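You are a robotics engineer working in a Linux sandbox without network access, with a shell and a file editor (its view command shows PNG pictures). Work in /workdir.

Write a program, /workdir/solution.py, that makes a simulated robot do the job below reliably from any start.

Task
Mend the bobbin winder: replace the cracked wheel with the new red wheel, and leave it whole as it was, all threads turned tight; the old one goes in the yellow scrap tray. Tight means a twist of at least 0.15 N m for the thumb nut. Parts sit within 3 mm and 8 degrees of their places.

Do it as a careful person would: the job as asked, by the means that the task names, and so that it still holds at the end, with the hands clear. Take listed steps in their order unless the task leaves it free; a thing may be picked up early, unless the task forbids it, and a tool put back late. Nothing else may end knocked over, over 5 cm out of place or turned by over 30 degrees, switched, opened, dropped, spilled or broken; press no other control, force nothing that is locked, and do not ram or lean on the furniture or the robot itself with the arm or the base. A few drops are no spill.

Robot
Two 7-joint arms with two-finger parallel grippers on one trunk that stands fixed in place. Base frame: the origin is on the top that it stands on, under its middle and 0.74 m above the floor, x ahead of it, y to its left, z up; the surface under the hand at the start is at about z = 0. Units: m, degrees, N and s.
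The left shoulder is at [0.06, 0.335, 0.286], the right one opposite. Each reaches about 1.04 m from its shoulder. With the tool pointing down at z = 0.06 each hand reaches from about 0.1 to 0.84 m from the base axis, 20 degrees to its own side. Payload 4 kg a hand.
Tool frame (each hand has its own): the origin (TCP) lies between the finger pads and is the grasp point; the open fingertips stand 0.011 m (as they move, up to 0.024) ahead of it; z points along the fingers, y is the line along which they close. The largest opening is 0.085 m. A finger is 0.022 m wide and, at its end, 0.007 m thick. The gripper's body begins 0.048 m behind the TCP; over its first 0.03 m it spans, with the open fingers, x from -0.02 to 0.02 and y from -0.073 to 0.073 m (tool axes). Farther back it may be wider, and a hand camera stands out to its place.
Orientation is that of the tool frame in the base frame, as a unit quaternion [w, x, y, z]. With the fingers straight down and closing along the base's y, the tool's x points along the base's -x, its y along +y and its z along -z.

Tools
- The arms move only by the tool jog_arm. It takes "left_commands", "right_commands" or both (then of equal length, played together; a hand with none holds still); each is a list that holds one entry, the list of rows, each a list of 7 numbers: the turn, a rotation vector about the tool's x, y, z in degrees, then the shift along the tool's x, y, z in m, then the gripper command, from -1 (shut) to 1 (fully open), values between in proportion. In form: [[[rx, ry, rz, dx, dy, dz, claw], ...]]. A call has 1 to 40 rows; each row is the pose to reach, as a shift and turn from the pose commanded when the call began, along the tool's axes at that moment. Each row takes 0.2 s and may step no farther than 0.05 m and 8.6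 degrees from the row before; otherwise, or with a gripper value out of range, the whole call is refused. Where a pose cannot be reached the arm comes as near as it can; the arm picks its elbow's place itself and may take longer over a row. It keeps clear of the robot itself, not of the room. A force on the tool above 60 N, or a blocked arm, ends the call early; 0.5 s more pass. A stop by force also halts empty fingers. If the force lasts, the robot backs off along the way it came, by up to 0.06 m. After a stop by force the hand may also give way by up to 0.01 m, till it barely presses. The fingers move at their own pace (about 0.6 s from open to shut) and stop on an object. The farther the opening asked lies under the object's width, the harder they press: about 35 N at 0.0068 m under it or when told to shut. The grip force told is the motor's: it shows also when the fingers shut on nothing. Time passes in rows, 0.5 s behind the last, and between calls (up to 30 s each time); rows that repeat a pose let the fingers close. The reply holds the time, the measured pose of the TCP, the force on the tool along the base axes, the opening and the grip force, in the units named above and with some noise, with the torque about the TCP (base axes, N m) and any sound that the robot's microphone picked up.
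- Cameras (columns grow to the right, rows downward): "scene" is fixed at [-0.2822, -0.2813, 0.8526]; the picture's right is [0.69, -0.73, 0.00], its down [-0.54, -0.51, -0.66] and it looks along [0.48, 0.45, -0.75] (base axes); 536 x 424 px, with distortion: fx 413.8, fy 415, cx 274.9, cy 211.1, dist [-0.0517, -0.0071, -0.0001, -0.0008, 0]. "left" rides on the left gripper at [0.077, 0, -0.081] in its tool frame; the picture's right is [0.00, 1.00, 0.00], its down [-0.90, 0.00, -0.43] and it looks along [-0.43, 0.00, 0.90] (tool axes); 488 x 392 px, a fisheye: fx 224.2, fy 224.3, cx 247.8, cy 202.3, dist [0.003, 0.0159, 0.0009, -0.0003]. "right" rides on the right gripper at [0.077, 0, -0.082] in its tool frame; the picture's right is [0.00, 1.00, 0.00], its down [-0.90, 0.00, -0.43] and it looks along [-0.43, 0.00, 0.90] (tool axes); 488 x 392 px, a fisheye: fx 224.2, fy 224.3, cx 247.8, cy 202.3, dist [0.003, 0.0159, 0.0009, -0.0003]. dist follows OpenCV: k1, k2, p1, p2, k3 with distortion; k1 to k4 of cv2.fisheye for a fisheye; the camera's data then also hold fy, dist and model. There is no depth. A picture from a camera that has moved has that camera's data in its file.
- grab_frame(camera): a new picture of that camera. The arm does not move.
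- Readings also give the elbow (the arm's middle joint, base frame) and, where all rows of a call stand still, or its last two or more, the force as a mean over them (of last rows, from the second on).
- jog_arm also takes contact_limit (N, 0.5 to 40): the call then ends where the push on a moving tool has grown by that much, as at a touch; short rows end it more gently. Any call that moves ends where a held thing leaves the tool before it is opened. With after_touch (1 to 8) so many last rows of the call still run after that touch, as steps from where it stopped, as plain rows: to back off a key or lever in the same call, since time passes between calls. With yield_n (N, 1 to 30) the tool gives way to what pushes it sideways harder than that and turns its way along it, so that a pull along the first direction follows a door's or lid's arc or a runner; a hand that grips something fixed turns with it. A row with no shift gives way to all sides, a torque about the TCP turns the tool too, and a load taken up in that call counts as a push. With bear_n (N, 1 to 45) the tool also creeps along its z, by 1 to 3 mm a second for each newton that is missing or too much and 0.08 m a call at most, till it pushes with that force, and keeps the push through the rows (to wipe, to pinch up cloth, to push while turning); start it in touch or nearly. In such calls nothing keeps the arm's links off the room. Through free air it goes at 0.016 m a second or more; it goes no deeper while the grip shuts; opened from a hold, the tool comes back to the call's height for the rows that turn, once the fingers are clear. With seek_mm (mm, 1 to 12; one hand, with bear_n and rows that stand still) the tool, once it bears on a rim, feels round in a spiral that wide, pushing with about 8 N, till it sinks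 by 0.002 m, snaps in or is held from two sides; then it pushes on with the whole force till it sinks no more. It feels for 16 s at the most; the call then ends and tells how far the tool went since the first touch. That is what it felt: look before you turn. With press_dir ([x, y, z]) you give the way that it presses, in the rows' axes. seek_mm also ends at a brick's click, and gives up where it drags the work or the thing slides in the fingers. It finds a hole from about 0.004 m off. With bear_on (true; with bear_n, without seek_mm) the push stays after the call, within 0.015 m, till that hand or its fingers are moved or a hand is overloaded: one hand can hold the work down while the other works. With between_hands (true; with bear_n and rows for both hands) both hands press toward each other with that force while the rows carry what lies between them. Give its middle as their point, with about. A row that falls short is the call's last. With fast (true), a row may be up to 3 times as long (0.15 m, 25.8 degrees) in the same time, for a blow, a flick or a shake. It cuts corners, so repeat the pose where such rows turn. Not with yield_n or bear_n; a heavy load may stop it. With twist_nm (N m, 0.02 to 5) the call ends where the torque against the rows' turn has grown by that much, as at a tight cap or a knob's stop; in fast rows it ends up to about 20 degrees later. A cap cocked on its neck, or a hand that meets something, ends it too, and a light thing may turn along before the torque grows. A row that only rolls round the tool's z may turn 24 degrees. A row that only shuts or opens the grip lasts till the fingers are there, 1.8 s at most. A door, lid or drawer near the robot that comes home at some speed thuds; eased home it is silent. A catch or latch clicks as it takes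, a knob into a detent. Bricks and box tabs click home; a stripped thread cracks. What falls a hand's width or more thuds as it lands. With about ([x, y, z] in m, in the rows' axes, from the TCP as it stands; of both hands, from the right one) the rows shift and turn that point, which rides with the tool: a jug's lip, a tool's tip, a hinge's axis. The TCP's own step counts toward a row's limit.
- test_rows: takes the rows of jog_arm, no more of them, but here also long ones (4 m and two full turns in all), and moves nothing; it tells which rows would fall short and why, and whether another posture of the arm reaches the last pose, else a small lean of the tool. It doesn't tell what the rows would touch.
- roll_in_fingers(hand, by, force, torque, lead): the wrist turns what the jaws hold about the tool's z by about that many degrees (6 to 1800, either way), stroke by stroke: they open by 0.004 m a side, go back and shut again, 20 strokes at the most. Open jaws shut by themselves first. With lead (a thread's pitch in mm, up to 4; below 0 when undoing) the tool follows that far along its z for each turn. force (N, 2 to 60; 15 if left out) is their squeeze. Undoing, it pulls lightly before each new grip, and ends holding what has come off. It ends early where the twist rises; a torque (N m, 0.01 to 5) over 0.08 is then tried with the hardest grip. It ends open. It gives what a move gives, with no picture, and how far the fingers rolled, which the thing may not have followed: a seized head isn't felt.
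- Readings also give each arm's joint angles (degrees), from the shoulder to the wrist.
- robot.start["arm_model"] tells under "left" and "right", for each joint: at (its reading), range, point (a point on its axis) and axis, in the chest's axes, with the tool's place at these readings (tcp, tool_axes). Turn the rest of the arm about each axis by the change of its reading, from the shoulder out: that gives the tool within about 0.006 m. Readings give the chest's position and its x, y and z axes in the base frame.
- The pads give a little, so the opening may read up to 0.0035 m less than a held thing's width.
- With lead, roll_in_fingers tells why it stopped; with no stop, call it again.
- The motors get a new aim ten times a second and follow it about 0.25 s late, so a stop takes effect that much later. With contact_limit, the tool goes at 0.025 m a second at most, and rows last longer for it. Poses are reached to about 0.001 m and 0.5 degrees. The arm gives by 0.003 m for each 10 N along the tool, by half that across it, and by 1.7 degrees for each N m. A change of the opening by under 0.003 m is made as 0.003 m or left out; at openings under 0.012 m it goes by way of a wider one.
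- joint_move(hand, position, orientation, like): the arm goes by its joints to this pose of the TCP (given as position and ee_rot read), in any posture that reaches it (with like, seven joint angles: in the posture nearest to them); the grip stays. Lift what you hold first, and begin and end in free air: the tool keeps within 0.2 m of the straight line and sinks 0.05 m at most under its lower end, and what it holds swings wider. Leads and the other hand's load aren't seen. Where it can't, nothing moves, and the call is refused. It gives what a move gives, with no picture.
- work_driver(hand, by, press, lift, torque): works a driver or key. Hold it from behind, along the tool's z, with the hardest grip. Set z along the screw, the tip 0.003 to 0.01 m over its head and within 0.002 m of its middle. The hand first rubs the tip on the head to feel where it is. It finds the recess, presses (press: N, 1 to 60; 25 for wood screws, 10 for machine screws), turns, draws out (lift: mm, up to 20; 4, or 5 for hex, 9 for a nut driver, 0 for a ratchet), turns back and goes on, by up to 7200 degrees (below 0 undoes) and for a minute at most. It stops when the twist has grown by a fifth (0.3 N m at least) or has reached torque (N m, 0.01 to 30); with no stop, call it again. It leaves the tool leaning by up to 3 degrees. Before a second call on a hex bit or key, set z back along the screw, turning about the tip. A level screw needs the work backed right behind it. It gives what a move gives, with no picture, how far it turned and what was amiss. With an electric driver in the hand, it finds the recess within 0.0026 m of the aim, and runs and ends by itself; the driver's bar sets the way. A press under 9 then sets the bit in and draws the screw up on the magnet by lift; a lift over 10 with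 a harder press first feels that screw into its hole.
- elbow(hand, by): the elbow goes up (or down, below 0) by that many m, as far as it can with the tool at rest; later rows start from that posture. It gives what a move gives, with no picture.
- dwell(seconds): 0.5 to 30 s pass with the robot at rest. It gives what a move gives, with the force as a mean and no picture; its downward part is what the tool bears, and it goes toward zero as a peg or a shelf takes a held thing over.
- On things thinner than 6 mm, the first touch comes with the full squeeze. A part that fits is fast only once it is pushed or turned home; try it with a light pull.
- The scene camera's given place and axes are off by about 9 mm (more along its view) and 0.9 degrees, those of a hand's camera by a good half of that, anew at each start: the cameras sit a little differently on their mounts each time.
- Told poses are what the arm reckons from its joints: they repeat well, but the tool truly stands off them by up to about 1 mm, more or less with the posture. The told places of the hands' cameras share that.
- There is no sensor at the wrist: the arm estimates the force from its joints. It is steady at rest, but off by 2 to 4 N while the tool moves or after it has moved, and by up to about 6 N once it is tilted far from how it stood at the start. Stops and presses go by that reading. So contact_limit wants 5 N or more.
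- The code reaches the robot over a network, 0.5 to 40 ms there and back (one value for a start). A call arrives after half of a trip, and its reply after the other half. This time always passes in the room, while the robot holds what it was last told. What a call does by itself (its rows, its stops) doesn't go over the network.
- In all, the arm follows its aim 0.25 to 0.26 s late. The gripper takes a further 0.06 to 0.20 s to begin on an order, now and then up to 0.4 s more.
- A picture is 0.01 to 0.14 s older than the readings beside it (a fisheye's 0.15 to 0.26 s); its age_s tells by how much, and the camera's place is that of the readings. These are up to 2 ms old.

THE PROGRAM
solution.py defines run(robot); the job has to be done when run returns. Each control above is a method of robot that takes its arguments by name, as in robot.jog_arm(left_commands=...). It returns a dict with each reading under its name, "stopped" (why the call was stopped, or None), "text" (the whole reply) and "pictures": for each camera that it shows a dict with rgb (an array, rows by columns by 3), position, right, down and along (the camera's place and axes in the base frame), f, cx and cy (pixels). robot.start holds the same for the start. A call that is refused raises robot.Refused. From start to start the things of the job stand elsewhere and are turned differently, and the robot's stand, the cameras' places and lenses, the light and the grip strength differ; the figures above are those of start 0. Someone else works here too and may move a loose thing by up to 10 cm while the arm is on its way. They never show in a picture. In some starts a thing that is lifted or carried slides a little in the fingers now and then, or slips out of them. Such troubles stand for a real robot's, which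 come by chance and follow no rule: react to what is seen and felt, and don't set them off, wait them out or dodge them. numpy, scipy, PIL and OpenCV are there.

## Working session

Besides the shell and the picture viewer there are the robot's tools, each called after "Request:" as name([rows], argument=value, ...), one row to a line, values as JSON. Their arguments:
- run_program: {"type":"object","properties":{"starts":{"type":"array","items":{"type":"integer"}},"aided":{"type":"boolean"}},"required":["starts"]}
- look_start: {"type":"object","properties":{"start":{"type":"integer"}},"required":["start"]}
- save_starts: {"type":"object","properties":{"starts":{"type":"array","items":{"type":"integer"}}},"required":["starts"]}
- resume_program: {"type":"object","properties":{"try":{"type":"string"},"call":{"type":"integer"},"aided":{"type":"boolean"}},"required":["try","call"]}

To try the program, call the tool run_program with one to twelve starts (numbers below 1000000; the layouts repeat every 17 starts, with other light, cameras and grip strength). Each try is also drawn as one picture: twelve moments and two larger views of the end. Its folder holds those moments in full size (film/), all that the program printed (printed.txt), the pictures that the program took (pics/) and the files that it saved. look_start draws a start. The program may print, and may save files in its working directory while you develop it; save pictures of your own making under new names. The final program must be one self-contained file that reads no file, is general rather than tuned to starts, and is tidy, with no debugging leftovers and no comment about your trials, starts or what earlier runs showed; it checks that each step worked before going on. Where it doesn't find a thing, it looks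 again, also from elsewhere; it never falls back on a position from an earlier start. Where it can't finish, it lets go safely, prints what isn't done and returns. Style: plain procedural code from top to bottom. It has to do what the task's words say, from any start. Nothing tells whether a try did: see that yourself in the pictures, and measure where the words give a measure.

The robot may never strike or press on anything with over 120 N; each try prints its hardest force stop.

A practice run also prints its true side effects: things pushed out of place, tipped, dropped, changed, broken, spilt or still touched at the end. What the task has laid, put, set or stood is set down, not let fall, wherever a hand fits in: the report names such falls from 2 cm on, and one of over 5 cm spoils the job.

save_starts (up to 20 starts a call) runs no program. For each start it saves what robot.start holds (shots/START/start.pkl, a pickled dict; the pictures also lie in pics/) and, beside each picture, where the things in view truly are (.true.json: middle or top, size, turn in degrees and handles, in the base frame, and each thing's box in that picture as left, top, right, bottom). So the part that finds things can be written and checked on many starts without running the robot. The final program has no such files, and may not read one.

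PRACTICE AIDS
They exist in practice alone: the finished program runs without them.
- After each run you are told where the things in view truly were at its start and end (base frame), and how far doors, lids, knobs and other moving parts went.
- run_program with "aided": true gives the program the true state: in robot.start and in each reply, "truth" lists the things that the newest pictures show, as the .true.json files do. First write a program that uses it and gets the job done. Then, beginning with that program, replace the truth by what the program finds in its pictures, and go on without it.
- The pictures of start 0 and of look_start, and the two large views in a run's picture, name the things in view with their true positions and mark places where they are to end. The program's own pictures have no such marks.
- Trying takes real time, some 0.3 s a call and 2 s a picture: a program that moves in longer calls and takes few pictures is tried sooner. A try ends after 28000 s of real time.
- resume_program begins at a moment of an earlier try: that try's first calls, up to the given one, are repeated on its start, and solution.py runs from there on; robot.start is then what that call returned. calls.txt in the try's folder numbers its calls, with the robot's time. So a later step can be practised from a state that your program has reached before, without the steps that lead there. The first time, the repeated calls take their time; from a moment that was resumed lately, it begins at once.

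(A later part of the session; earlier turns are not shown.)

```bash
cd /workdir && ls && cat build.sh && wc -l src/*.py solution.py && cat src/s1_head.py
```

```text
body.py
build.sh
cam.py
col.py
dev.py
ev.py
fa.sh
fake.py
lay.py
lg.sh
lib0.py
mont.py
pics
rep.py
runs
shots
show.sh
shw.sh
solution.py
src
src_v1
src_v2
start0
t1.py
t10.py
t11.py
t12.py
t13.py
t14.py
t15.py
t16.py
t17.py
t18.py
t19.py
t2.py
t20.py
t21.py
t22.py
t23.py
t3.py
t4.py
t5.py
t6.py
t7.py
t8.py
t9.py
t9b.py
t9c.py
v
#!/bin/bash
cd /workdir/src; cat s1_head.py s2_vision.py s3_motion.py s4_job.py > ../solution.py
[ "$1" = final ] || cat dbg.py >> ../solution.py
[ "$1" = harness ] && cat harness.py >> ../solution.py
cd ..; python3 -c "compile(open('solution.py').read(),'s','exec')" && wc -l solution.py
    90 src/dbg.py
    56 src/harness.py
    15 src/s1_head.py
   240 src/s2_vision.py
   418 src/s3_motion.py
   756 src/s4_job.py
  1575 solution.py
  3150 total
"""Mend the bobbin winder: strip it, swap the cracked wheel for the red one, and rebuild it.

Lengths are in metres and angles in degrees, in the base frame. The place of a thing is
(x, y, z of its underside, yaw). The pose of a hand is (x, y, z of the TCP, yaw, pitch): yaw is
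the heading of the tool's x axis, and with pitch 0 the fingers point straight down.
"""
from types import SimpleNamespace

import cv2
import numpy as np
from scipy.optimize import least_squares
from scipy.sparse.csgraph import dijkstra
from scipy.spatial.distance import cdist
from scipy.spatial.transform import Rotation
```

```bash
cd /workdir && cat src/s2_vision.py
```

```text
# ---------------------------------------------------------------- plane geometry

def wrap(angle):
    return (angle + 180) % 360 - 180


def heading(angle):
    return np.stack([np.cos(np.radians(angle)), np.sin(np.radians(angle))], -1)


def bearing(vector):
    return np.degrees(np.arctan2(vector[..., 1], vector[..., 0]))


def apart(a, b):
    return float(np.hypot(a[0] - b[0], a[1] - b[1]))


def placed(places, points):
    """Points given in a thing's own frame, in the base frame, for one place or a list of them."""
    x, y, z, yaw = np.moveaxis(np.asarray(places)[..., None, :4], -1, 0)
    c, s = np.cos(np.radians(yaw)), np.sin(np.radians(yaw))
    u, v, w = np.asarray(points, x.dtype).T
    return np.stack([x + c * u - s * v, y + s * u + c * v, z + w], -1)


def grid(*ticks):
    return np.stack(np.meshgrid(*ticks, indexing="ij"), -1).reshape(-1, len(ticks))


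def batches(rows, size=2000):
    return np.array_split(rows, len(rows) // size + 1)


# ---------------------------------------------------------------- what the things look like

WOOD, RED, TEAL, YELLOW, PALE, GREY, DARK = range(7)


def circle(radius, z, count=16, at=(0, 0)):
    """Rows of point, outward normal and the widest probe that still fits the outline."""
    normals = heading(np.arange(count) * 360 / count)
    return np.array([[*(at + radius * n), z, *n, 0, 0.7 * radius] for n in normals])


def oblong(half_x, half_y, z, count_x, count_y):
    span = 0.5 * min(half_x, half_y)
    along = lambda half, count: (np.arange(count) + 0.5) * 2 * half / count - half
    return np.array(
        [[x, s * half_y, z, 0, s, 0, span] for x in along(half_x, count_x) for s in (-1, 1)]
        + [[s * half_x, y, z, s, 0, 0, span] for y in along(half_y, count_y) for s in (-1, 1)])


def template(edges, colours, feet=()):
    """Edges and feet are (outline, weight), at the top and at the bottom of a wall; they show where
    the wall or the face beside it is turned to the camera. Colours are (outline, colour, weight)."""
    outlines = [(rows, weight, 1) for rows, weight in edges] + [(rows, weight, -1) for rows, weight in feet]
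    rows = np.vstack([rows for rows, _, _ in outlines])
    return SimpleNamespace(
        points=rows[:, :3], walls=rows[:, 3:6], across=rows[:, 3:6], spans=rows[:, 6],
        faces=np.vstack([np.tile([0, 0, up], (len(r), 1)) for r, _, up in outlines]),
        weights=np.concatenate([np.full(len(r), weight / len(r)) for r, weight, _ in outlines]),
        colours=colours, radius=np.hypot(rows[:, 0], rows[:, 1]).max())


def disc(radius, height, bore, chamfer=0.0, colours=(), rings=()):
    edges = [(circle(radius - chamfer, height, 24), 2), (circle(bore, height, 12), 1), *rings]
    return template(edges, colours, feet=[(circle(radius, 0, 24), 1)])


def with_colours(shape, colours, seen):
    return SimpleNamespace(**{**vars(shape), "colours": [*shape.colours, *colours], "seen": seen})


def tipped(radius, height, colour, tilt, edges=(), feet=()):
    """A disc, maybe with further outlines, tipped about the y axis through its middle onto z = 0."""
    shape = template([(circle(radius, height / 2, 20), 1), *edges], [], [(circle(radius, -height / 2, 20), 1), *feet])
    turn = Rotation.from_euler("y", tilt, degrees=True).apply
    middle = np.array([0, 0, -turn(shape.points)[:, 2].min()])
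    colours = [(turn(circle(0.6 * radius, 0, 8)[:, :3]) + middle, colour, 0.3),
               (circle(1.3 * radius + 0.008, 0), WOOD, 0.2)]
    return SimpleNamespace(**{
        **vars(shape), "tilt": tilt, "seen": 0.8, "points": turn(shape.points) + middle, "colours": colours,
        "walls": turn(shape.walls), "faces": turn(shape.faces), "across": turn(shape.walls + shape.faces) / 2 ** 0.5})


def leaning(rows, foot):
    """Rows drawn on a flat sheet, stood up at 60 degrees on its edge y = -foot."""
    tilt = Rotation.from_euler("x", 60, degrees=True)
    points = tilt.apply(rows[:, :3] + [0, foot, 0])
    return np.column_stack([points, tilt.apply(rows[:, 3:6]), rows[:, 6]])


HANDLE_AT = (0, -0.0145)
COVER_HOLES = [(-0.09, 0.0038), (-0.029, 0.006), (0.016, 0.0125), (0.043, 0.0045), (0.09, 0.0038)]

BOBBIN = disc(0.0102, 0.011, 0.003)
NUT = disc(0.0132, 0.0145, 0.0024, 0.001)
OLD_WHEEL = disc(0.017, 0.012, 0.003, 0, [(circle(0.014, 0.012), DARK, 0.2)], [(circle(0.011, 0.012), 2)])
NEW_WHEEL = disc(0.017, 0.012, 0.003, 0, [(circle(0.014, 0.012), RED, 0.6)], [(circle(0.011, 0.012), 2)])
CRANK = template(
    [(circle(0.022, 0.0095, 32), 3), (circle(0.0047, 0.031, 12, HANDLE_AT), 0.7)],
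    [(circle(0.015, 0.01), DARK, 0.3), (circle(0.003, 0.031, 6, HANDLE_AT), YELLOW, 0.15)],
    feet=[(circle(0.022, 0, 32), 3)])
COLLAR = template([(circle(0.008, 0.0145), 1)], [])
BOBBIN_TIPPED = [tipped(0.0102, 0.011, RED, 90)]
NUT_TIPPED = [tipped(0.013, 0.0105, GREY, 90, feet=[(circle(0.008, -0.0092), 1)])]
OLD_WHEEL_TIPPED = [tipped(0.017, 0.012, DARK, 90)]
NEW_WHEEL_TIPPED = [tipped(0.017, 0.012, RED, 90)]
CRANK_TIPPED = [tipped(0.022, 0.01, DARK, tilt, edges=[(circle(0.0047, 0.026, 8, (x, 0)), 0.3)])
                for tilt, x in ((95, 0.0145), (144, -0.0145))]
COVER = template(
    [(oblong(0.104, 0.022, 0.009, 24, 4), 3)]
    + [(circle(radius, 0.009, 12, (u, 0)), 0.7) for u, radius in COVER_HOLES],
    [(oblong(0.099, 0.017, 0.009, 12, 0), PALE, 0.3)])
WINDER = template(
    [(oblong(0.110, 0.035, 0.012, 8, 0), 1), (oblong(0.104, 0.022, 0.043, 8, 0), 1),
     (circle(0.022, 0.053, 12, (-0.029, 0)), 1.5), (circle(0.0125, 0.043, 8, (0.016, 0)), 0.5)],
    [(oblong(0.105, 0.029, 0.012, 8, 0), TEAL, 0.5), (oblong(0.105, 0.029, 0.012, 8, 0), WOOD, -0.4),
     (oblong(0.1, 0.015, 0.043, 8, 0), PALE, 0.4), (oblong(0.15, 0.065, 0, 6, 2), WOOD, 0.5),
     (circle(0.011, 0.056, 6, (-0.029, 0)), DARK, 0.2)])
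TRAY = template(
    [(oblong(0.055, 0.045, 0.025, 6, 5), 1)],
    [(oblong(0.048, 0.038, 0.02, 4, 3), YELLOW, 0.7), (oblong(0.068, 0.058, 0.02, 4, 3), YELLOW, -0.7)])
LEAFLET = template(
    [(leaning(oblong(0.21, 0.148, 0, 10, 7), 0.148), 1)],
    [(leaning(oblong(0.195, 0.133, 0, 8, 6), 0.148), PALE, 0.7),
     (leaning(oblong(0.23, 0.168, 0, 8, 6), 0.148), PALE, -0.7)])


# ---------------------------------------------------------------- finding things in pictures

def ramp(value, low, high):
    return np.clip((value - low) / (high - low), 0, 1)


def project(view, points):
    """Fisheye pixel columns and rows of base-frame points."""
    rays = (points - view.position).astype(np.float32) @ view.axes.astype(np.float32)
    x, y, z = np.moveaxis(rays, -1, 0)
    side = np.sqrt(x * x + y * y) + np.float32(1e-9)
    angle = np.arctan2(side, z)
    scale = angle * np.polyval(view.lens, angle * angle) / side
    return view.cx + view.fx * scale * x, view.cy + view.fy * scale * y


def sample(view, image, points, outside=0.0):
    columns, rows = project(view, points)
    return cv2.remap(image, columns, rows, cv2.INTER_LINEAR, borderValue=(outside,) * 4)


def remounted(position, axes, mount):
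    """A camera's place and axes, corrected by a shift and a turn in its own frame."""
    return position + axes @ mount[:3], axes @ Rotation.from_rotvec(mount[3:]).as_matrix()


def make_view(picture, mount):
    """A hand camera's picture with its pose and maps of the colours, told apart from the wood's."""
    told = (np.array(picture["position"]),
            np.column_stack([picture["right"], picture["down"], picture["along"]]))
    view = SimpleNamespace(
        told=told, lens=np.float32([*picture["dist"][::-1], 1]), fx=float(picture["f"]),
        fy=float(picture["fy"]), cx=float(picture["cx"]), cy=float(picture["cy"]))
    view.position, view.axes = remounted(*told, mount)
    rgb = cv2.GaussianBlur(np.float32(picture["rgb"]), (0, 0), 0.7)
    view.shades = np.log(rgb + 25)
    red, green, blue = np.moveaxis(np.log(rgb + 12), -1, 0)
    tints = np.dstack([red - green, green - blue, green])
    ticks = np.linspace(-0.2, 0.2, 25)
    below = sample(view, tints, (grid(ticks, ticks, [0]) + [*view.position[:2], 0])[None])[0]
    woody = np.all((below > [0.08, 0.28, 4.1]) & (below < [0.6, 1.1, 5.6]), axis=1)
    wood = np.median(below[woody], axis=0) if woody.sum() > 20 else [0.25, 0.45, 4.8]
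    redder, yellower, lighter = np.moveaxis(tints - np.float32(wood), -1, 0)
    view.colours = {
        WOOD: ramp(abs(redder), 0.18, 0.1) * ramp(abs(yellower - 0.04), 0.26, 0.17)
        * ramp(lighter, -1.3, -1.0),
        RED: ramp(redder, 0.15, 0.35),
        TEAL: ramp(redder, -0.22, -0.35),
        YELLOW: ramp(yellower, 0.12, 0.3),
        PALE: ramp(yellower, -0.1, -0.2) * ramp(lighter, -0.6, -0.3),
        GREY: ramp(yellower, -0.1, -0.22) * ramp(lighter, -1.1, -0.8),
        DARK: ramp(lighter, -0.4, -0.9)}
    return view


def rate(view, shape, places, slack):
    """How well the picture shows the thing at each of the places, give or take the slack."""
    pixel = np.linalg.norm(view.position - places[:, :3].mean(axis=0)) / view.fx
    probes = shape.across * np.minimum(max(0.6 * slack, pixel), shape.spans)[:, None]
    inner, outer = placed(places, shape.points - probes), placed(places, shape.points + probes)
    step = sample(view, view.shades, inner, np.nan) - sample(view, view.shades, outer, np.nan)
    contrast = np.nan_to_num(np.sqrt(np.einsum("ijk,ijk->ij", step, step)))
    (c, s), (x, y, z) = heading(places[:, 3]).T, (view.position - places[:, :3]).T
    camera = np.column_stack([c * x + s * y, c * y - s * x, z])
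    facing = lambda normals: camera @ normals.T > np.sum(shape.points * normals, axis=1)
    weights = shape.weights * (facing(shape.walls) | facing(shape.faces))
    score = (weights * contrast / (contrast + 0.3)).sum(axis=1) / weights.sum(axis=1)
    for rows, colour, weight in shape.colours:
        score += weight * sample(view, view.colours[colour], placed(places, rows[:, :3])).mean(axis=1)
    return score


def rate_all(views, shape, places, slack):
    """The mean over the two pictures that show the thing best."""
    scores = [[rate(view, shape, batch, slack) for view in views] for batch in batches(np.float32(places))]
    return np.sort(np.hstack(scores), axis=0)[-2:].mean(axis=0)


def locate(views, shape, guess, reach, step, allowed=lambda places: np.full(len(places), True)):
    """The best allowed place within reach (x, y, z, yaw) of the guess, and its score.

    The best few places of a grid, `step` apart, each climb uphill in ever finer steps.
    """
    guess, reach = np.array(guess, float), np.array(reach, float)
    steps = np.array([step, step, step, np.degrees(step / shape.radius)]) * (reach > 0)
    counts = [int(np.ceil(r / s)) if s else 0 for r, s in zip(reach, steps)]
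    places = guess + grid(*[np.linspace(-r, r, 2 * n + 1) for r, n in zip(reach, counts)])
    places = np.vstack([batch[allowed(batch)] for batch in batches(places)])
    if not len(places):
        return guess, 0.0
    places = places[np.argsort(-rate_all(views, shape, places, step))[:3000]]
    best = []
    while len(places) and len(best) < 24:
        best.append(places[0])
        places = places[np.any(abs(places - places[0]) > 1.5 * steps, axis=1)]
    best, moves = np.array(best), grid(*[(0, -1, 1) if s else (0,) for s in steps])
    for shrink in np.repeat(0.5 ** np.arange(1, 6), 2):
        trials = best[:, None] + moves * steps * shrink
        scores = rate_all(views, shape, trials.reshape(-1, 4), step * shrink).reshape(len(best), -1)
        scores -= np.any(abs(trials - guess) > reach + steps, axis=-1)
        scores -= ~allowed(trials.reshape(-1, 4)).reshape(scores.shape)
        keep = np.argsort(-scores.max(axis=1))[:max(3, len(best) * 3 // 4)]
        best = trials[keep, scores[keep].argmax(axis=1)]
    return best[0], float(scores.max())


def best_of(sightings):
    return max(sightings, key=lambda sighting: sighting[1])
```

```bash
cd /workdir && cat src/s3_motion.py
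```

```text
# ---------------------------------------------------------------- the parts

def part(shape, seen, width, height, seat=None, engages=0.0, length=0.0, grip=0, turns=0, metal=False,
         tipped=()):
    """A part's template and the score at which it counts as seen; its width in the jaws and its
    height; its seat (along the winder, height) and how far it slides onto its pin there; the yaw
    of its grip against the winder's; and how far round its yaw has to be looked for."""
    half = width / 2
    rim = oblong(length / 2, half, 0, 9, 2) if length else circle(half, 0, 8)
    around = oblong(length / 2 + 0.01, half + 0.012, 0, 9, 1) if length else circle(1.3 * half + 0.008, 0)
    face = lambda colour: [(circle(0.6 * half, height, 8), colour, 0.3)] if metal else []
    return SimpleNamespace(
        shape=shape, seen=seen, on_heap=with_colours(shape, face(PALE), seen + 0.1 + 0.25 * metal),
        on_table=with_colours(shape, [(around, WOOD, 0.3), *face(GREY)], seen + 0.38 + 0.2 * metal),
        rim=rim[:, :3], width=width, height=height,
        seat=seat, engages=engages, length=length, grip=grip, turns=turns, tipped=tipped)


PARTS = {
    "bobbin": part(BOBBIN, 0.3, 0.020, 0.012, (0.043, 0.044), 0.013, metal=True, tipped=BOBBIN_TIPPED),
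    "crank": part(CRANK, 0.6, 0.040, 0.032, (-0.029, 0.044), 0.010, grip=90, turns=180, tipped=CRANK_TIPPED),
    "first nut": part(NUT, 0.3, 0.026, 0.015, (-0.090, 0.043), 0.009, metal=True, tipped=NUT_TIPPED),
    "second nut": part(NUT, 0.3, 0.026, 0.015, (0.090, 0.043), 0.009, metal=True, tipped=NUT_TIPPED),
    "cover": part(COVER, 0.45, 0.044, 0.009, (0.0, 0.034), 0.023, length=0.208, turns=180),
    "cracked wheel": part(OLD_WHEEL, 0.45, 0.034, 0.012, (0.016, 0.014), 0.012, tipped=OLD_WHEEL_TIPPED),
    "red wheel": part(NEW_WHEEL, 0.6, 0.034, 0.012, (0.016, 0.014), 0.012, tipped=NEW_WHEEL_TIPPED)}
THINGS = {**PARTS, "tray": part(TRAY, 0.55, 0.09, 0.025, length=0.11, turns=90)}
NUTS = ("first nut", "second nut")
TRAY_FLOOR = 0.004
THREAD_PITCH = 0.001
THREAD_LENGTH = 0.006


class Setback(Exception):
    """A step has gone wrong and may be tried again."""


class Stuck(Exception):
    """The job cannot go on."""


# ---------------------------------------------------------------- room to move

SHOULDERS = {"left": np.array([0.06, 0.333, 0.286]), "right": np.array([0.06, -0.333, 0.286])}
UPPER_ARM, FOREARM, WRIST_TO_TCP = 0.42, 0.314, 0.31
CAMERA_AT = np.array([0.077, 0, -0.081])
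WIDE_OPEN = 0.085
HIGH = 0.37
BENCH_HALVES = (0.59, 0.455)
MAP_CORNER, MAP_CELL, MAP_SIZE = np.array([-0.2, -0.7]), 0.004, (225, 350)


def block(place, x, y, half_x, half_y, rounding, top):
    """An upright box with rounded corners that stands on the table."""
    return [*placed(place, [[x, y, 0]])[0, :2], place[3], half_x, half_y, rounding, place[2] + top]


def blocks_of(name, place):
    if name == "winder":
        pins = [(-0.09, 0.008, 0.034), (0.09, 0.008, 0.034), (-0.09, 0.003, 0.052), (0.09, 0.003, 0.052),
                (-0.029, 0.028, 0.026), (-0.029, 0.005, 0.054), (0.016, 0.003, 0.026),
                (0.043, 0.009, 0.026), (0.043, 0.003, 0.057)]
        return [block(place, 0, 0, 0.11, 0.035, 0, 0.012), block(place, 0, 0, 0.129, 0.009, 0, 0.006),
                *[block(place, u, 0, 0, 0, radius, top) for u, radius, top in pins]]
    if name == "tray":
        return [block(place, 0, 0, 0.055, 0.045, 0, TRAY_FLOOR),
                *[block(place, s * 0.0535, 0, 0.0015, 0.045, 0, 0.025) for s in (-1, 1)],
                *[block(place, 0, s * 0.0435, 0.055, 0.0015, 0, 0.025) for s in (-1, 1)]]
    if name == "leaflet":
        return [block(place, 0, (0.2 + front) / 2, 0.215, (0.2 - front) / 2, 0, min(0.27, 1.73 * front + 0.03))
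                for front in np.arange(0, 0.15, 0.02)]
    thing = PARTS[name]
    if thing.length:
        return [block(place, 0, 0, thing.length / 2, thing.width / 2, 0, thing.height)]
    return [block(place, 0, 0, 0, 0, thing.width / 2, thing.height)]


def obstacles(job, skip=()):
    """The robot's own columns and all that is known on the table. The hands keep high until the
    winder is found, and from then on to the stretch of bench round it, as walls may lie beyond."""
    mast = [[0, 0, 0, 0, 0, 0.05, 0.1], [-0.02, -0.005, 0, 0.06, 0, 0.03, 0.9]]
    blocks = mast + [[*shoulder[:2], 0, 0, 0, 0.055, 0.7] for shoulder in SHOULDERS.values()]
    if "winder" not in job.places:
        return np.array([*blocks, [0, 0, 0, 2, 2, 0, 0.29]])
    for side in (-1, 1):
        blocks += [block(job.places["winder"], side * (BENCH_HALVES[0] + 1), 0, 1, 1, 0, 1),
                   block(job.places["winder"], 0, side * (BENCH_HALVES[1] + 1), 1, 1, 0, 1)]
    return np.array(blocks + [row for name, place in job.places.items() if name not in skip
                              for row in blocks_of(name, place)])


def beside(points, blocks):
    """Level distance of each point from each block; below zero inside."""
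    points, blocks = np.float32(points), np.float32(blocks)
    x, y = points[..., None, 0] - blocks[:, 0], points[..., None, 1] - blocks[:, 1]
    c, s = heading(blocks[:, 2]).T
    u, v = abs(c * x + s * y) - blocks[:, 3], abs(c * y - s * x) - blocks[:, 4]
    return outside_corner(u, v) - blocks[:, 5]


def outside_corner(u, v):
    """Signed distance from the quarter plane where u and v are below zero."""
    return np.sqrt(np.maximum(u, 0) ** 2 + np.maximum(v, 0) ** 2) + np.minimum(np.maximum(u, v), 0)


def surface_under(points, blocks, within=0.0):
    return np.max((beside(points, blocks) < within) * blocks[:, 6], axis=-1)


def bare_room(job, points):
    """How far each point is from anything that did not look like bare table at first."""
    cells = np.clip(np.round((points[..., :2] - MAP_CORNER) / MAP_CELL).astype(int), 0, np.array(MAP_SIZE) - 1)
    return job.bare[cells[..., 0], cells[..., 1]]


def tool_axes(poses):
    (cy, sy), (cp, sp) = np.moveaxis(heading(poses[..., 3]), -1, 0), np.moveaxis(heading(poses[..., 4]), -1, 0)
    x, z = np.stack([cp * cy, cp * sy, sp], -1), np.stack([sp * cy, sp * sy, -cp], -1)
    return np.stack([x, np.cross(z, x), z], -1)


def tips_ahead(opening):
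    return np.interp(opening, [0.026, 0.044, 0.06, WIDE_OPEN], [0.0242, 0.0224, 0.0195, 0.0112])


def hand_balls(arm, opening):
    """The hand and its load as balls (x, y, z, radius) in the tool frame."""
    half, tip = opening / 2, tips_ahead(opening)
    finger = [(0.007, half + 0.004, tip - 0.004, 0.004), (-0.007, half + 0.004, tip - 0.004, 0.004),
              (0, half + 0.005, tip - 0.02, 0.011), (0, half + 0.012, tip - 0.045, 0.018),
              (0, 0.046, -0.065, 0.028)]
    balls = [(x, s * y, z, radius) for x, y, z, radius in finger for s in (-1, 1)]
    balls += [(0.08, 0, -0.09, 0.028)] + [(0, 0, z, 0.047) for z in (-0.11, -0.17, -0.24, -0.31)]
    if arm.load:
        rim = placed([0.0, 0, -arm.load.droop, arm.load.turn], PARTS[arm.load.name].rim) * [1, -1, -1]
        balls += [(*point, 0) for point in rim + arm.load.offset]
    return np.array(balls)


def gaps(poses, balls, blocks):
    """How far the hand is from each block at each of the poses."""
    balls, blocks, rows = np.float32(balls), np.float32(blocks), []
    for batch in batches(np.float32(poses), 100):
        points = batch[:, None, :3] + balls[:, :3] @ tool_axes(batch).transpose(0, 2, 1)
        rows.append((outside_corner(beside(points, blocks), points[..., 2:] - blocks[:, 6]) - balls[:, 3:]).min(axis=1))
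    return np.vstack(rows)


def clearance(poses, balls, blocks):
    return gaps(poses, balls, blocks).min(axis=1)


def wrists(arm, poses):
    return poses[..., :3] - WRIST_TO_TCP * tool_axes(poses)[..., 2] - arm.shoulder


def wrist_turn(arm, poses):
    """The hand's yaw against the line from its shoulder: about the angle of the last joint."""
    return wrap(poses[..., 3] - bearing(wrists(arm, poses)))


def unwound(arm, poses):
    """The poses with yaws between which the wrist can turn without passing its stop."""
    poses = np.array(poses)
    poses[:, 3] = bearing(wrists(arm, poses)) + wrist_turn(arm, poses)
    return poses


def in_reach(arm, poses):
    """Whether the arm can take the poses without leaning its upper arm backward."""
    wrist = wrists(arm, poses)
    span = np.linalg.norm(wrist, axis=-1)
    bend = np.arccos(np.clip((UPPER_ARM ** 2 + span ** 2 - FOREARM ** 2) / (2 * UPPER_ARM * span), -1, 1))
    rise = np.degrees(np.arcsin(wrist[..., 2] / span) + bend)
    return (span > 0.25) & (span < 0.722) & (rise < 88) & (abs(wrist_turn(arm, poses)) < 160)


# ---------------------------------------------------------------- moving a hand

def make_arm(robot, name):
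    arm = SimpleNamespace(robot=robot, name=name, shoulder=SHOULDERS[name], opening=WIDE_OPEN,
                          load=None, mount=np.zeros(6), calibrated=False)
    take_reading(arm, robot.start, 1)
    return arm


def take_reading(arm, reply, trust):
    """Note the measured pose, and draw the reckoned commanded pose that much toward it."""
    w, x, y, z = reply[arm.name + "_ee_rot"]
    arm.position, arm.rotation = np.array(reply[arm.name + "_position"]), Rotation.from_quat([x, y, z, w])
    arm.width, arm.elbow = reply[arm.name + "_gripper_width"], np.array(reply[arm.name + "_elbow"])
    if trust == 1:
        arm.aim = arm.position, arm.rotation
    elif trust:
        shift, turn = arm.position - arm.aim[0], (arm.rotation * arm.aim[1].inv()).as_rotvec()
        trust = 1 if np.linalg.norm(shift) > 0.0018 or np.linalg.norm(turn) > 0.02 else trust
        arm.aim = arm.aim[0] + trust * shift, Rotation.from_rotvec(trust * turn) * arm.aim[1]


def pose_of(position, rotation):
    axes = rotation.as_matrix()
    return np.array([*position, bearing(axes[:, 1]) + 90, np.degrees(np.arcsin(axes[2, 0]))])


def measured(arm):
    return pose_of(arm.position, arm.rotation)


def raised(pose, by):
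    return pose + np.array([0, 0, by, 0, 0])


def at_height(pose, z):
    return np.array([pose[0], pose[1], z, pose[3], pose[4]])


def path(arm, corners, step=0.03, turn=8.0):
    """The poses of rows that run through the corners."""
    corners, poses = unwound(arm, corners), []
    for start, end in zip(corners, corners[1:]):
        change = end - start
        count = np.ceil(max(np.linalg.norm(change[:3]) / step, np.linalg.norm(change[3:]) / turn, 1e-6))
        poses += [start + change * (i + 1) / count for i in range(int(count))]
    return np.array(poses)


def rows_for(arm, poses, opening):
    position, rotation = arm.aim
    turns = (rotation.inv() * Rotation.from_matrix(tool_axes(poses))).as_rotvec(degrees=True)
    shifts = rotation.inv().apply(poses[:, :3] - position)
    return np.column_stack([turns, shifts, np.full(len(poses), 2 * opening / WIDE_OPEN - 1)]).tolist()


def jog(arm, rows, trust, **options):
    reply = arm.robot.jog_arm(**{arm.name + "_commands": [rows]}, **options)
    position, rotation = arm.aim
    arm.aim = position + rotation.apply(rows[-1][3:6]), rotation * Rotation.from_rotvec(rows[-1][:3], degrees=True)
    cut_short = reply["stopped"] or "out of reach" in reply["text"] or "bear_n" in options
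    take_reading(arm, reply, 1 if cut_short else trust)
    return reply["stopped"]


def still_rows(arm, count):
    return [[0.0] * 6 + [2 * arm.opening / WIDE_OPEN - 1]] * count


def follow(job, arm, poses, opening=None, free=True, **options):
    """Set the grip, then run through the poses. Tells why the arm stopped early, if it did."""
    lead, stopped = 0, None
    if opening is not None and opening != arm.opening:
        arm.opening, lead = opening, 1
    while (len(poses) or lead) and not stopped:
        batch, poses = poses[:40 - lead], poses[40 - lead:]
        rows = still_rows(arm, lead) + (rows_for(arm, batch, arm.opening) if len(batch) else [])
        stopped, lead = jog(arm, rows, 0.4 if free else 0, **options), 0
        check_load(job, arm)
    return stopped


def astray(job, name, what):
    """Note that a thing may now lie anywhere near its last place, and give the setback for it."""
    job.threaded.pop(name, None)
    job.seated.discard(name)
    job.lost.add(name)
    return Setback(f"the {name} {what}")


def check_load(job, arm):
    if arm.load and arm.width < PARTS[arm.load.name].width - 0.006:
        name, place = arm.load.name, load_place(arm)
        place[2] = min(place[2], surface_under(place, obstacles(job)))
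        job.places[name], arm.load = place, None
        raise astray(job, name, "slipped out of the fingers")


def load_place(arm):
    return np.array([*(arm.position + arm.rotation.apply(arm.load.offset)), measured(arm)[3] + arm.load.turn])


def grip(job, arm, opening):
    follow(job, arm, [], opening, free=False)


def move(job, arm, corners, opening=None, step=0.03):
    """Go through the corners in free air, with a short rest at each."""
    poses = path(arm, [pose_of(*arm.aim), *np.repeat(corners, 2, axis=0)], step)
    if follow(job, arm, poses, opening) or np.linalg.norm(arm.position - corners[-1][:3]) > 0.008:
        raise Setback(f"the {arm.name} hand did not get where it was sent")


def feel(job, arm, corner, end, limit, slow=0.0015):
    """Go to the corner and, slowly, on to the end, but stop at a touch. Tells if it touched."""
    poses = np.vstack([path(arm, [pose_of(*arm.aim), corner], 0.005), path(arm, [corner, end], slow)])
    return bool(follow(job, arm, poses, free=False, contact_limit=limit))


def raise_elbow(job, arm):
    """The elbow creeps sideways as the wrist turns, toward whatever stands beside the bench."""
    sideways = heading(bearing(wrists(arm, measured(arm))) + 90)
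    if abs((arm.elbow - arm.shoulder)[:2] @ sideways) > 0.06:
        take_reading(arm, arm.robot.elbow(hand=arm.name, by=0.3), 0.4)
        check_load(job, arm)


def rise(job, arm):
    """Go straight up until the hand and its load are over the winder's height."""
    here = pose_of(*arm.aim)
    if here[2] < 0.115:
        follow(job, arm, path(arm, [here, at_height(here, 0.12)], 0.01))


# ---------------------------------------------------------------- finding the way

def scatter(job, ends, count):
    """Random poses about the way between two poses."""
    shares = np.clip(job.chance.uniform(-0.3, 1.3, (count, 4)), 0, 1)[:, [0, 0, 1, 2, 3]]
    spread = job.chance.choice([0, 0.3, 1], (count, 3))[:, [0, 0, 1, 2, 2]] * [0.11, 0.11, 0.12, 70, 0]
    strays = spread * job.chance.normal(size=(count, 5))
    strays[:, 2] = abs(strays[:, 2])
    return ends[0] + shares * (ends[1] - ends[0]) + strays


def find_route(job, arm, goal, opening, count):
    """The corners of the cheapest clear way to the goal by so many random poses, or None.

    A way costs more where room is scarce and where a load is carried high or off the bare table.
    """
    balls, blocks = hand_balls(arm, opening), obstacles(job)
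    ends = unwound(arm, [pose_of(*arm.aim), goal])
    least = np.minimum(0.005, gaps(ends, balls, blocks).min(axis=0) - 0.002)
    vias = unwound(arm, scatter(job, ends, count))
    nodes = np.vstack([ends, vias[in_reach(arm, vias) & (clearance(vias, balls, blocks) > 0.005)]])
    scaled = nodes * [1, 1, 1, 0.0016, 0.005]
    lengths = cdist(scaled, scaled)
    linked = np.argsort(np.argsort(lengths, axis=1), axis=1) < 12
    linked[:2] = True
    starts, stops = np.nonzero(np.triu(linked | linked.T, 1))
    counts = (lengths[starts, stops] / 0.012).astype(int) + 1
    legs = np.repeat(np.arange(len(counts)), counts)
    shares = np.concatenate([(np.arange(n) + 0.5) / n for n in counts])
    poses = nodes[starts[legs]] + shares[:, None] * (nodes[stops] - nodes[starts])[legs]
    rooms = gaps(poses, balls, blocks)
    room = rooms.min(axis=1)
    tolls = 1 + 3 * ramp(room, 0.03, 0.012) + 30 * ramp(room, 0.012, 0.004) + 300 * ~in_reach(arm, poses)
    if arm.load:
        open_table = np.minimum(beside(poses, blocks).min(axis=1), bare_room(job, poses))
        tolls += poses[:, 2] / 0.04 + 6 * ramp(open_table, 0.04, 0.01)
    tolls[np.any(rooms < least, axis=1)] = np.inf
    costs = np.full(lengths.shape, np.inf)
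    costs[starts, stops] = (lengths[starts, stops] + 1e-6) * np.bincount(legs, tolls) / counts + 0.08
    total, onward = dijkstra(costs, directed=False, indices=1, return_predecessors=True)
    if total[0] > 25:
        return None
    route = [onward[0]]
    while route[-1] != 1:
        route.append(onward[route[-1]])
    return nodes[route]


def robot_agrees(arm, corners):
    poses = path(arm, [pose_of(*arm.aim), *corners], 0.2, 45)
    reply = arm.robot.test_rows(**{arm.name + "_commands": [rows_for(arm, poses, arm.opening)]})
    return "every row is in reach" in reply["text"]


def travel(job, arm, goal, opening=WIDE_OPEN, lift=0.0):
    """Go to `lift` over the goal, if there is a way there and on down. Tells whether there was."""
    for count in (150, 450):
        corners = find_route(job, arm, raised(goal, lift), arm.width if arm.load else opening, count)
        if corners is not None and robot_agrees(arm, [*corners, goal]):
            for corner in path(arm, [pose_of(*arm.aim), *corners], np.inf, 25 if arm.load and arm.load.askew else 65):
                move(job, arm, [corner], *((None, 0.022) if arm.load else (opening, 0.035)))
                raise_elbow(job, arm)
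            return True
    return False


def ranked(job, arm, poses, costs, opening, lift, skip=(), least=0.0):
    """Those of the poses that have room and are in reach, the best first. After setbacks the
    order is shuffled a little, so that another try takes another way."""
    turns = wrist_turn(arm, poses)
    costs = costs + (turns / 130) ** 2 + abs(poses[:, 4]) / 15 * (1 + 0.5 * np.sin(np.radians(turns)) ** 2)
    usable = np.flatnonzero(in_reach(arm, poses) & in_reach(arm, raised(poses, lift)))
    usable = usable[np.argsort(costs[usable])[:6000]]
    poses, costs = poses[usable], costs[usable]
    balls, blocks = hand_balls(arm, opening), obstacles(job, skip)
    room, body_room = clearance(poses, balls, blocks), clearance(poses, balls[balls[:, 3] > 0.015], blocks)
    costs += 2 * ramp(room, 0.004, -0.002) - 60 * np.minimum(room, 0.012) - 40 * np.minimum(body_room, 0.03)
    costs += 0.3 * max(0, job.setbacks - 1) * job.chance.random(len(costs))
    return poses[room >= least][np.argsort(costs[room >= least])]


def approach(job, arm, poses, costs, opening, lift, skip=(), least=0.0):
    """Go to `lift` over the best of the poses that there is a way to. Gives that pose, or None."""
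    poses = ranked(job, arm, poses, costs, opening, lift, skip, least)
    for _ in range(12):
        if not len(poses):
            break
        best = poses[0]
        if travel(job, arm, best, opening, lift):
            return best
        poses = poses[(np.hypot(*(poses[:, :2] - best[:2]).T) > 0.03) | (poses[:, 4] != best[4])
                      | (abs(wrap(poses[:, 3] - best[3])) > 20)]
    return None


def go_home(job, arm):
    if not travel(job, arm, arm.home):
        raise Setback(f"there is no clear way back for the {arm.name} hand")


def use(job, arm):
    """Only one hand at a time is over the table."""
    if job.active is not arm:
        go_home(job, job.active)
        job.active = arm
```

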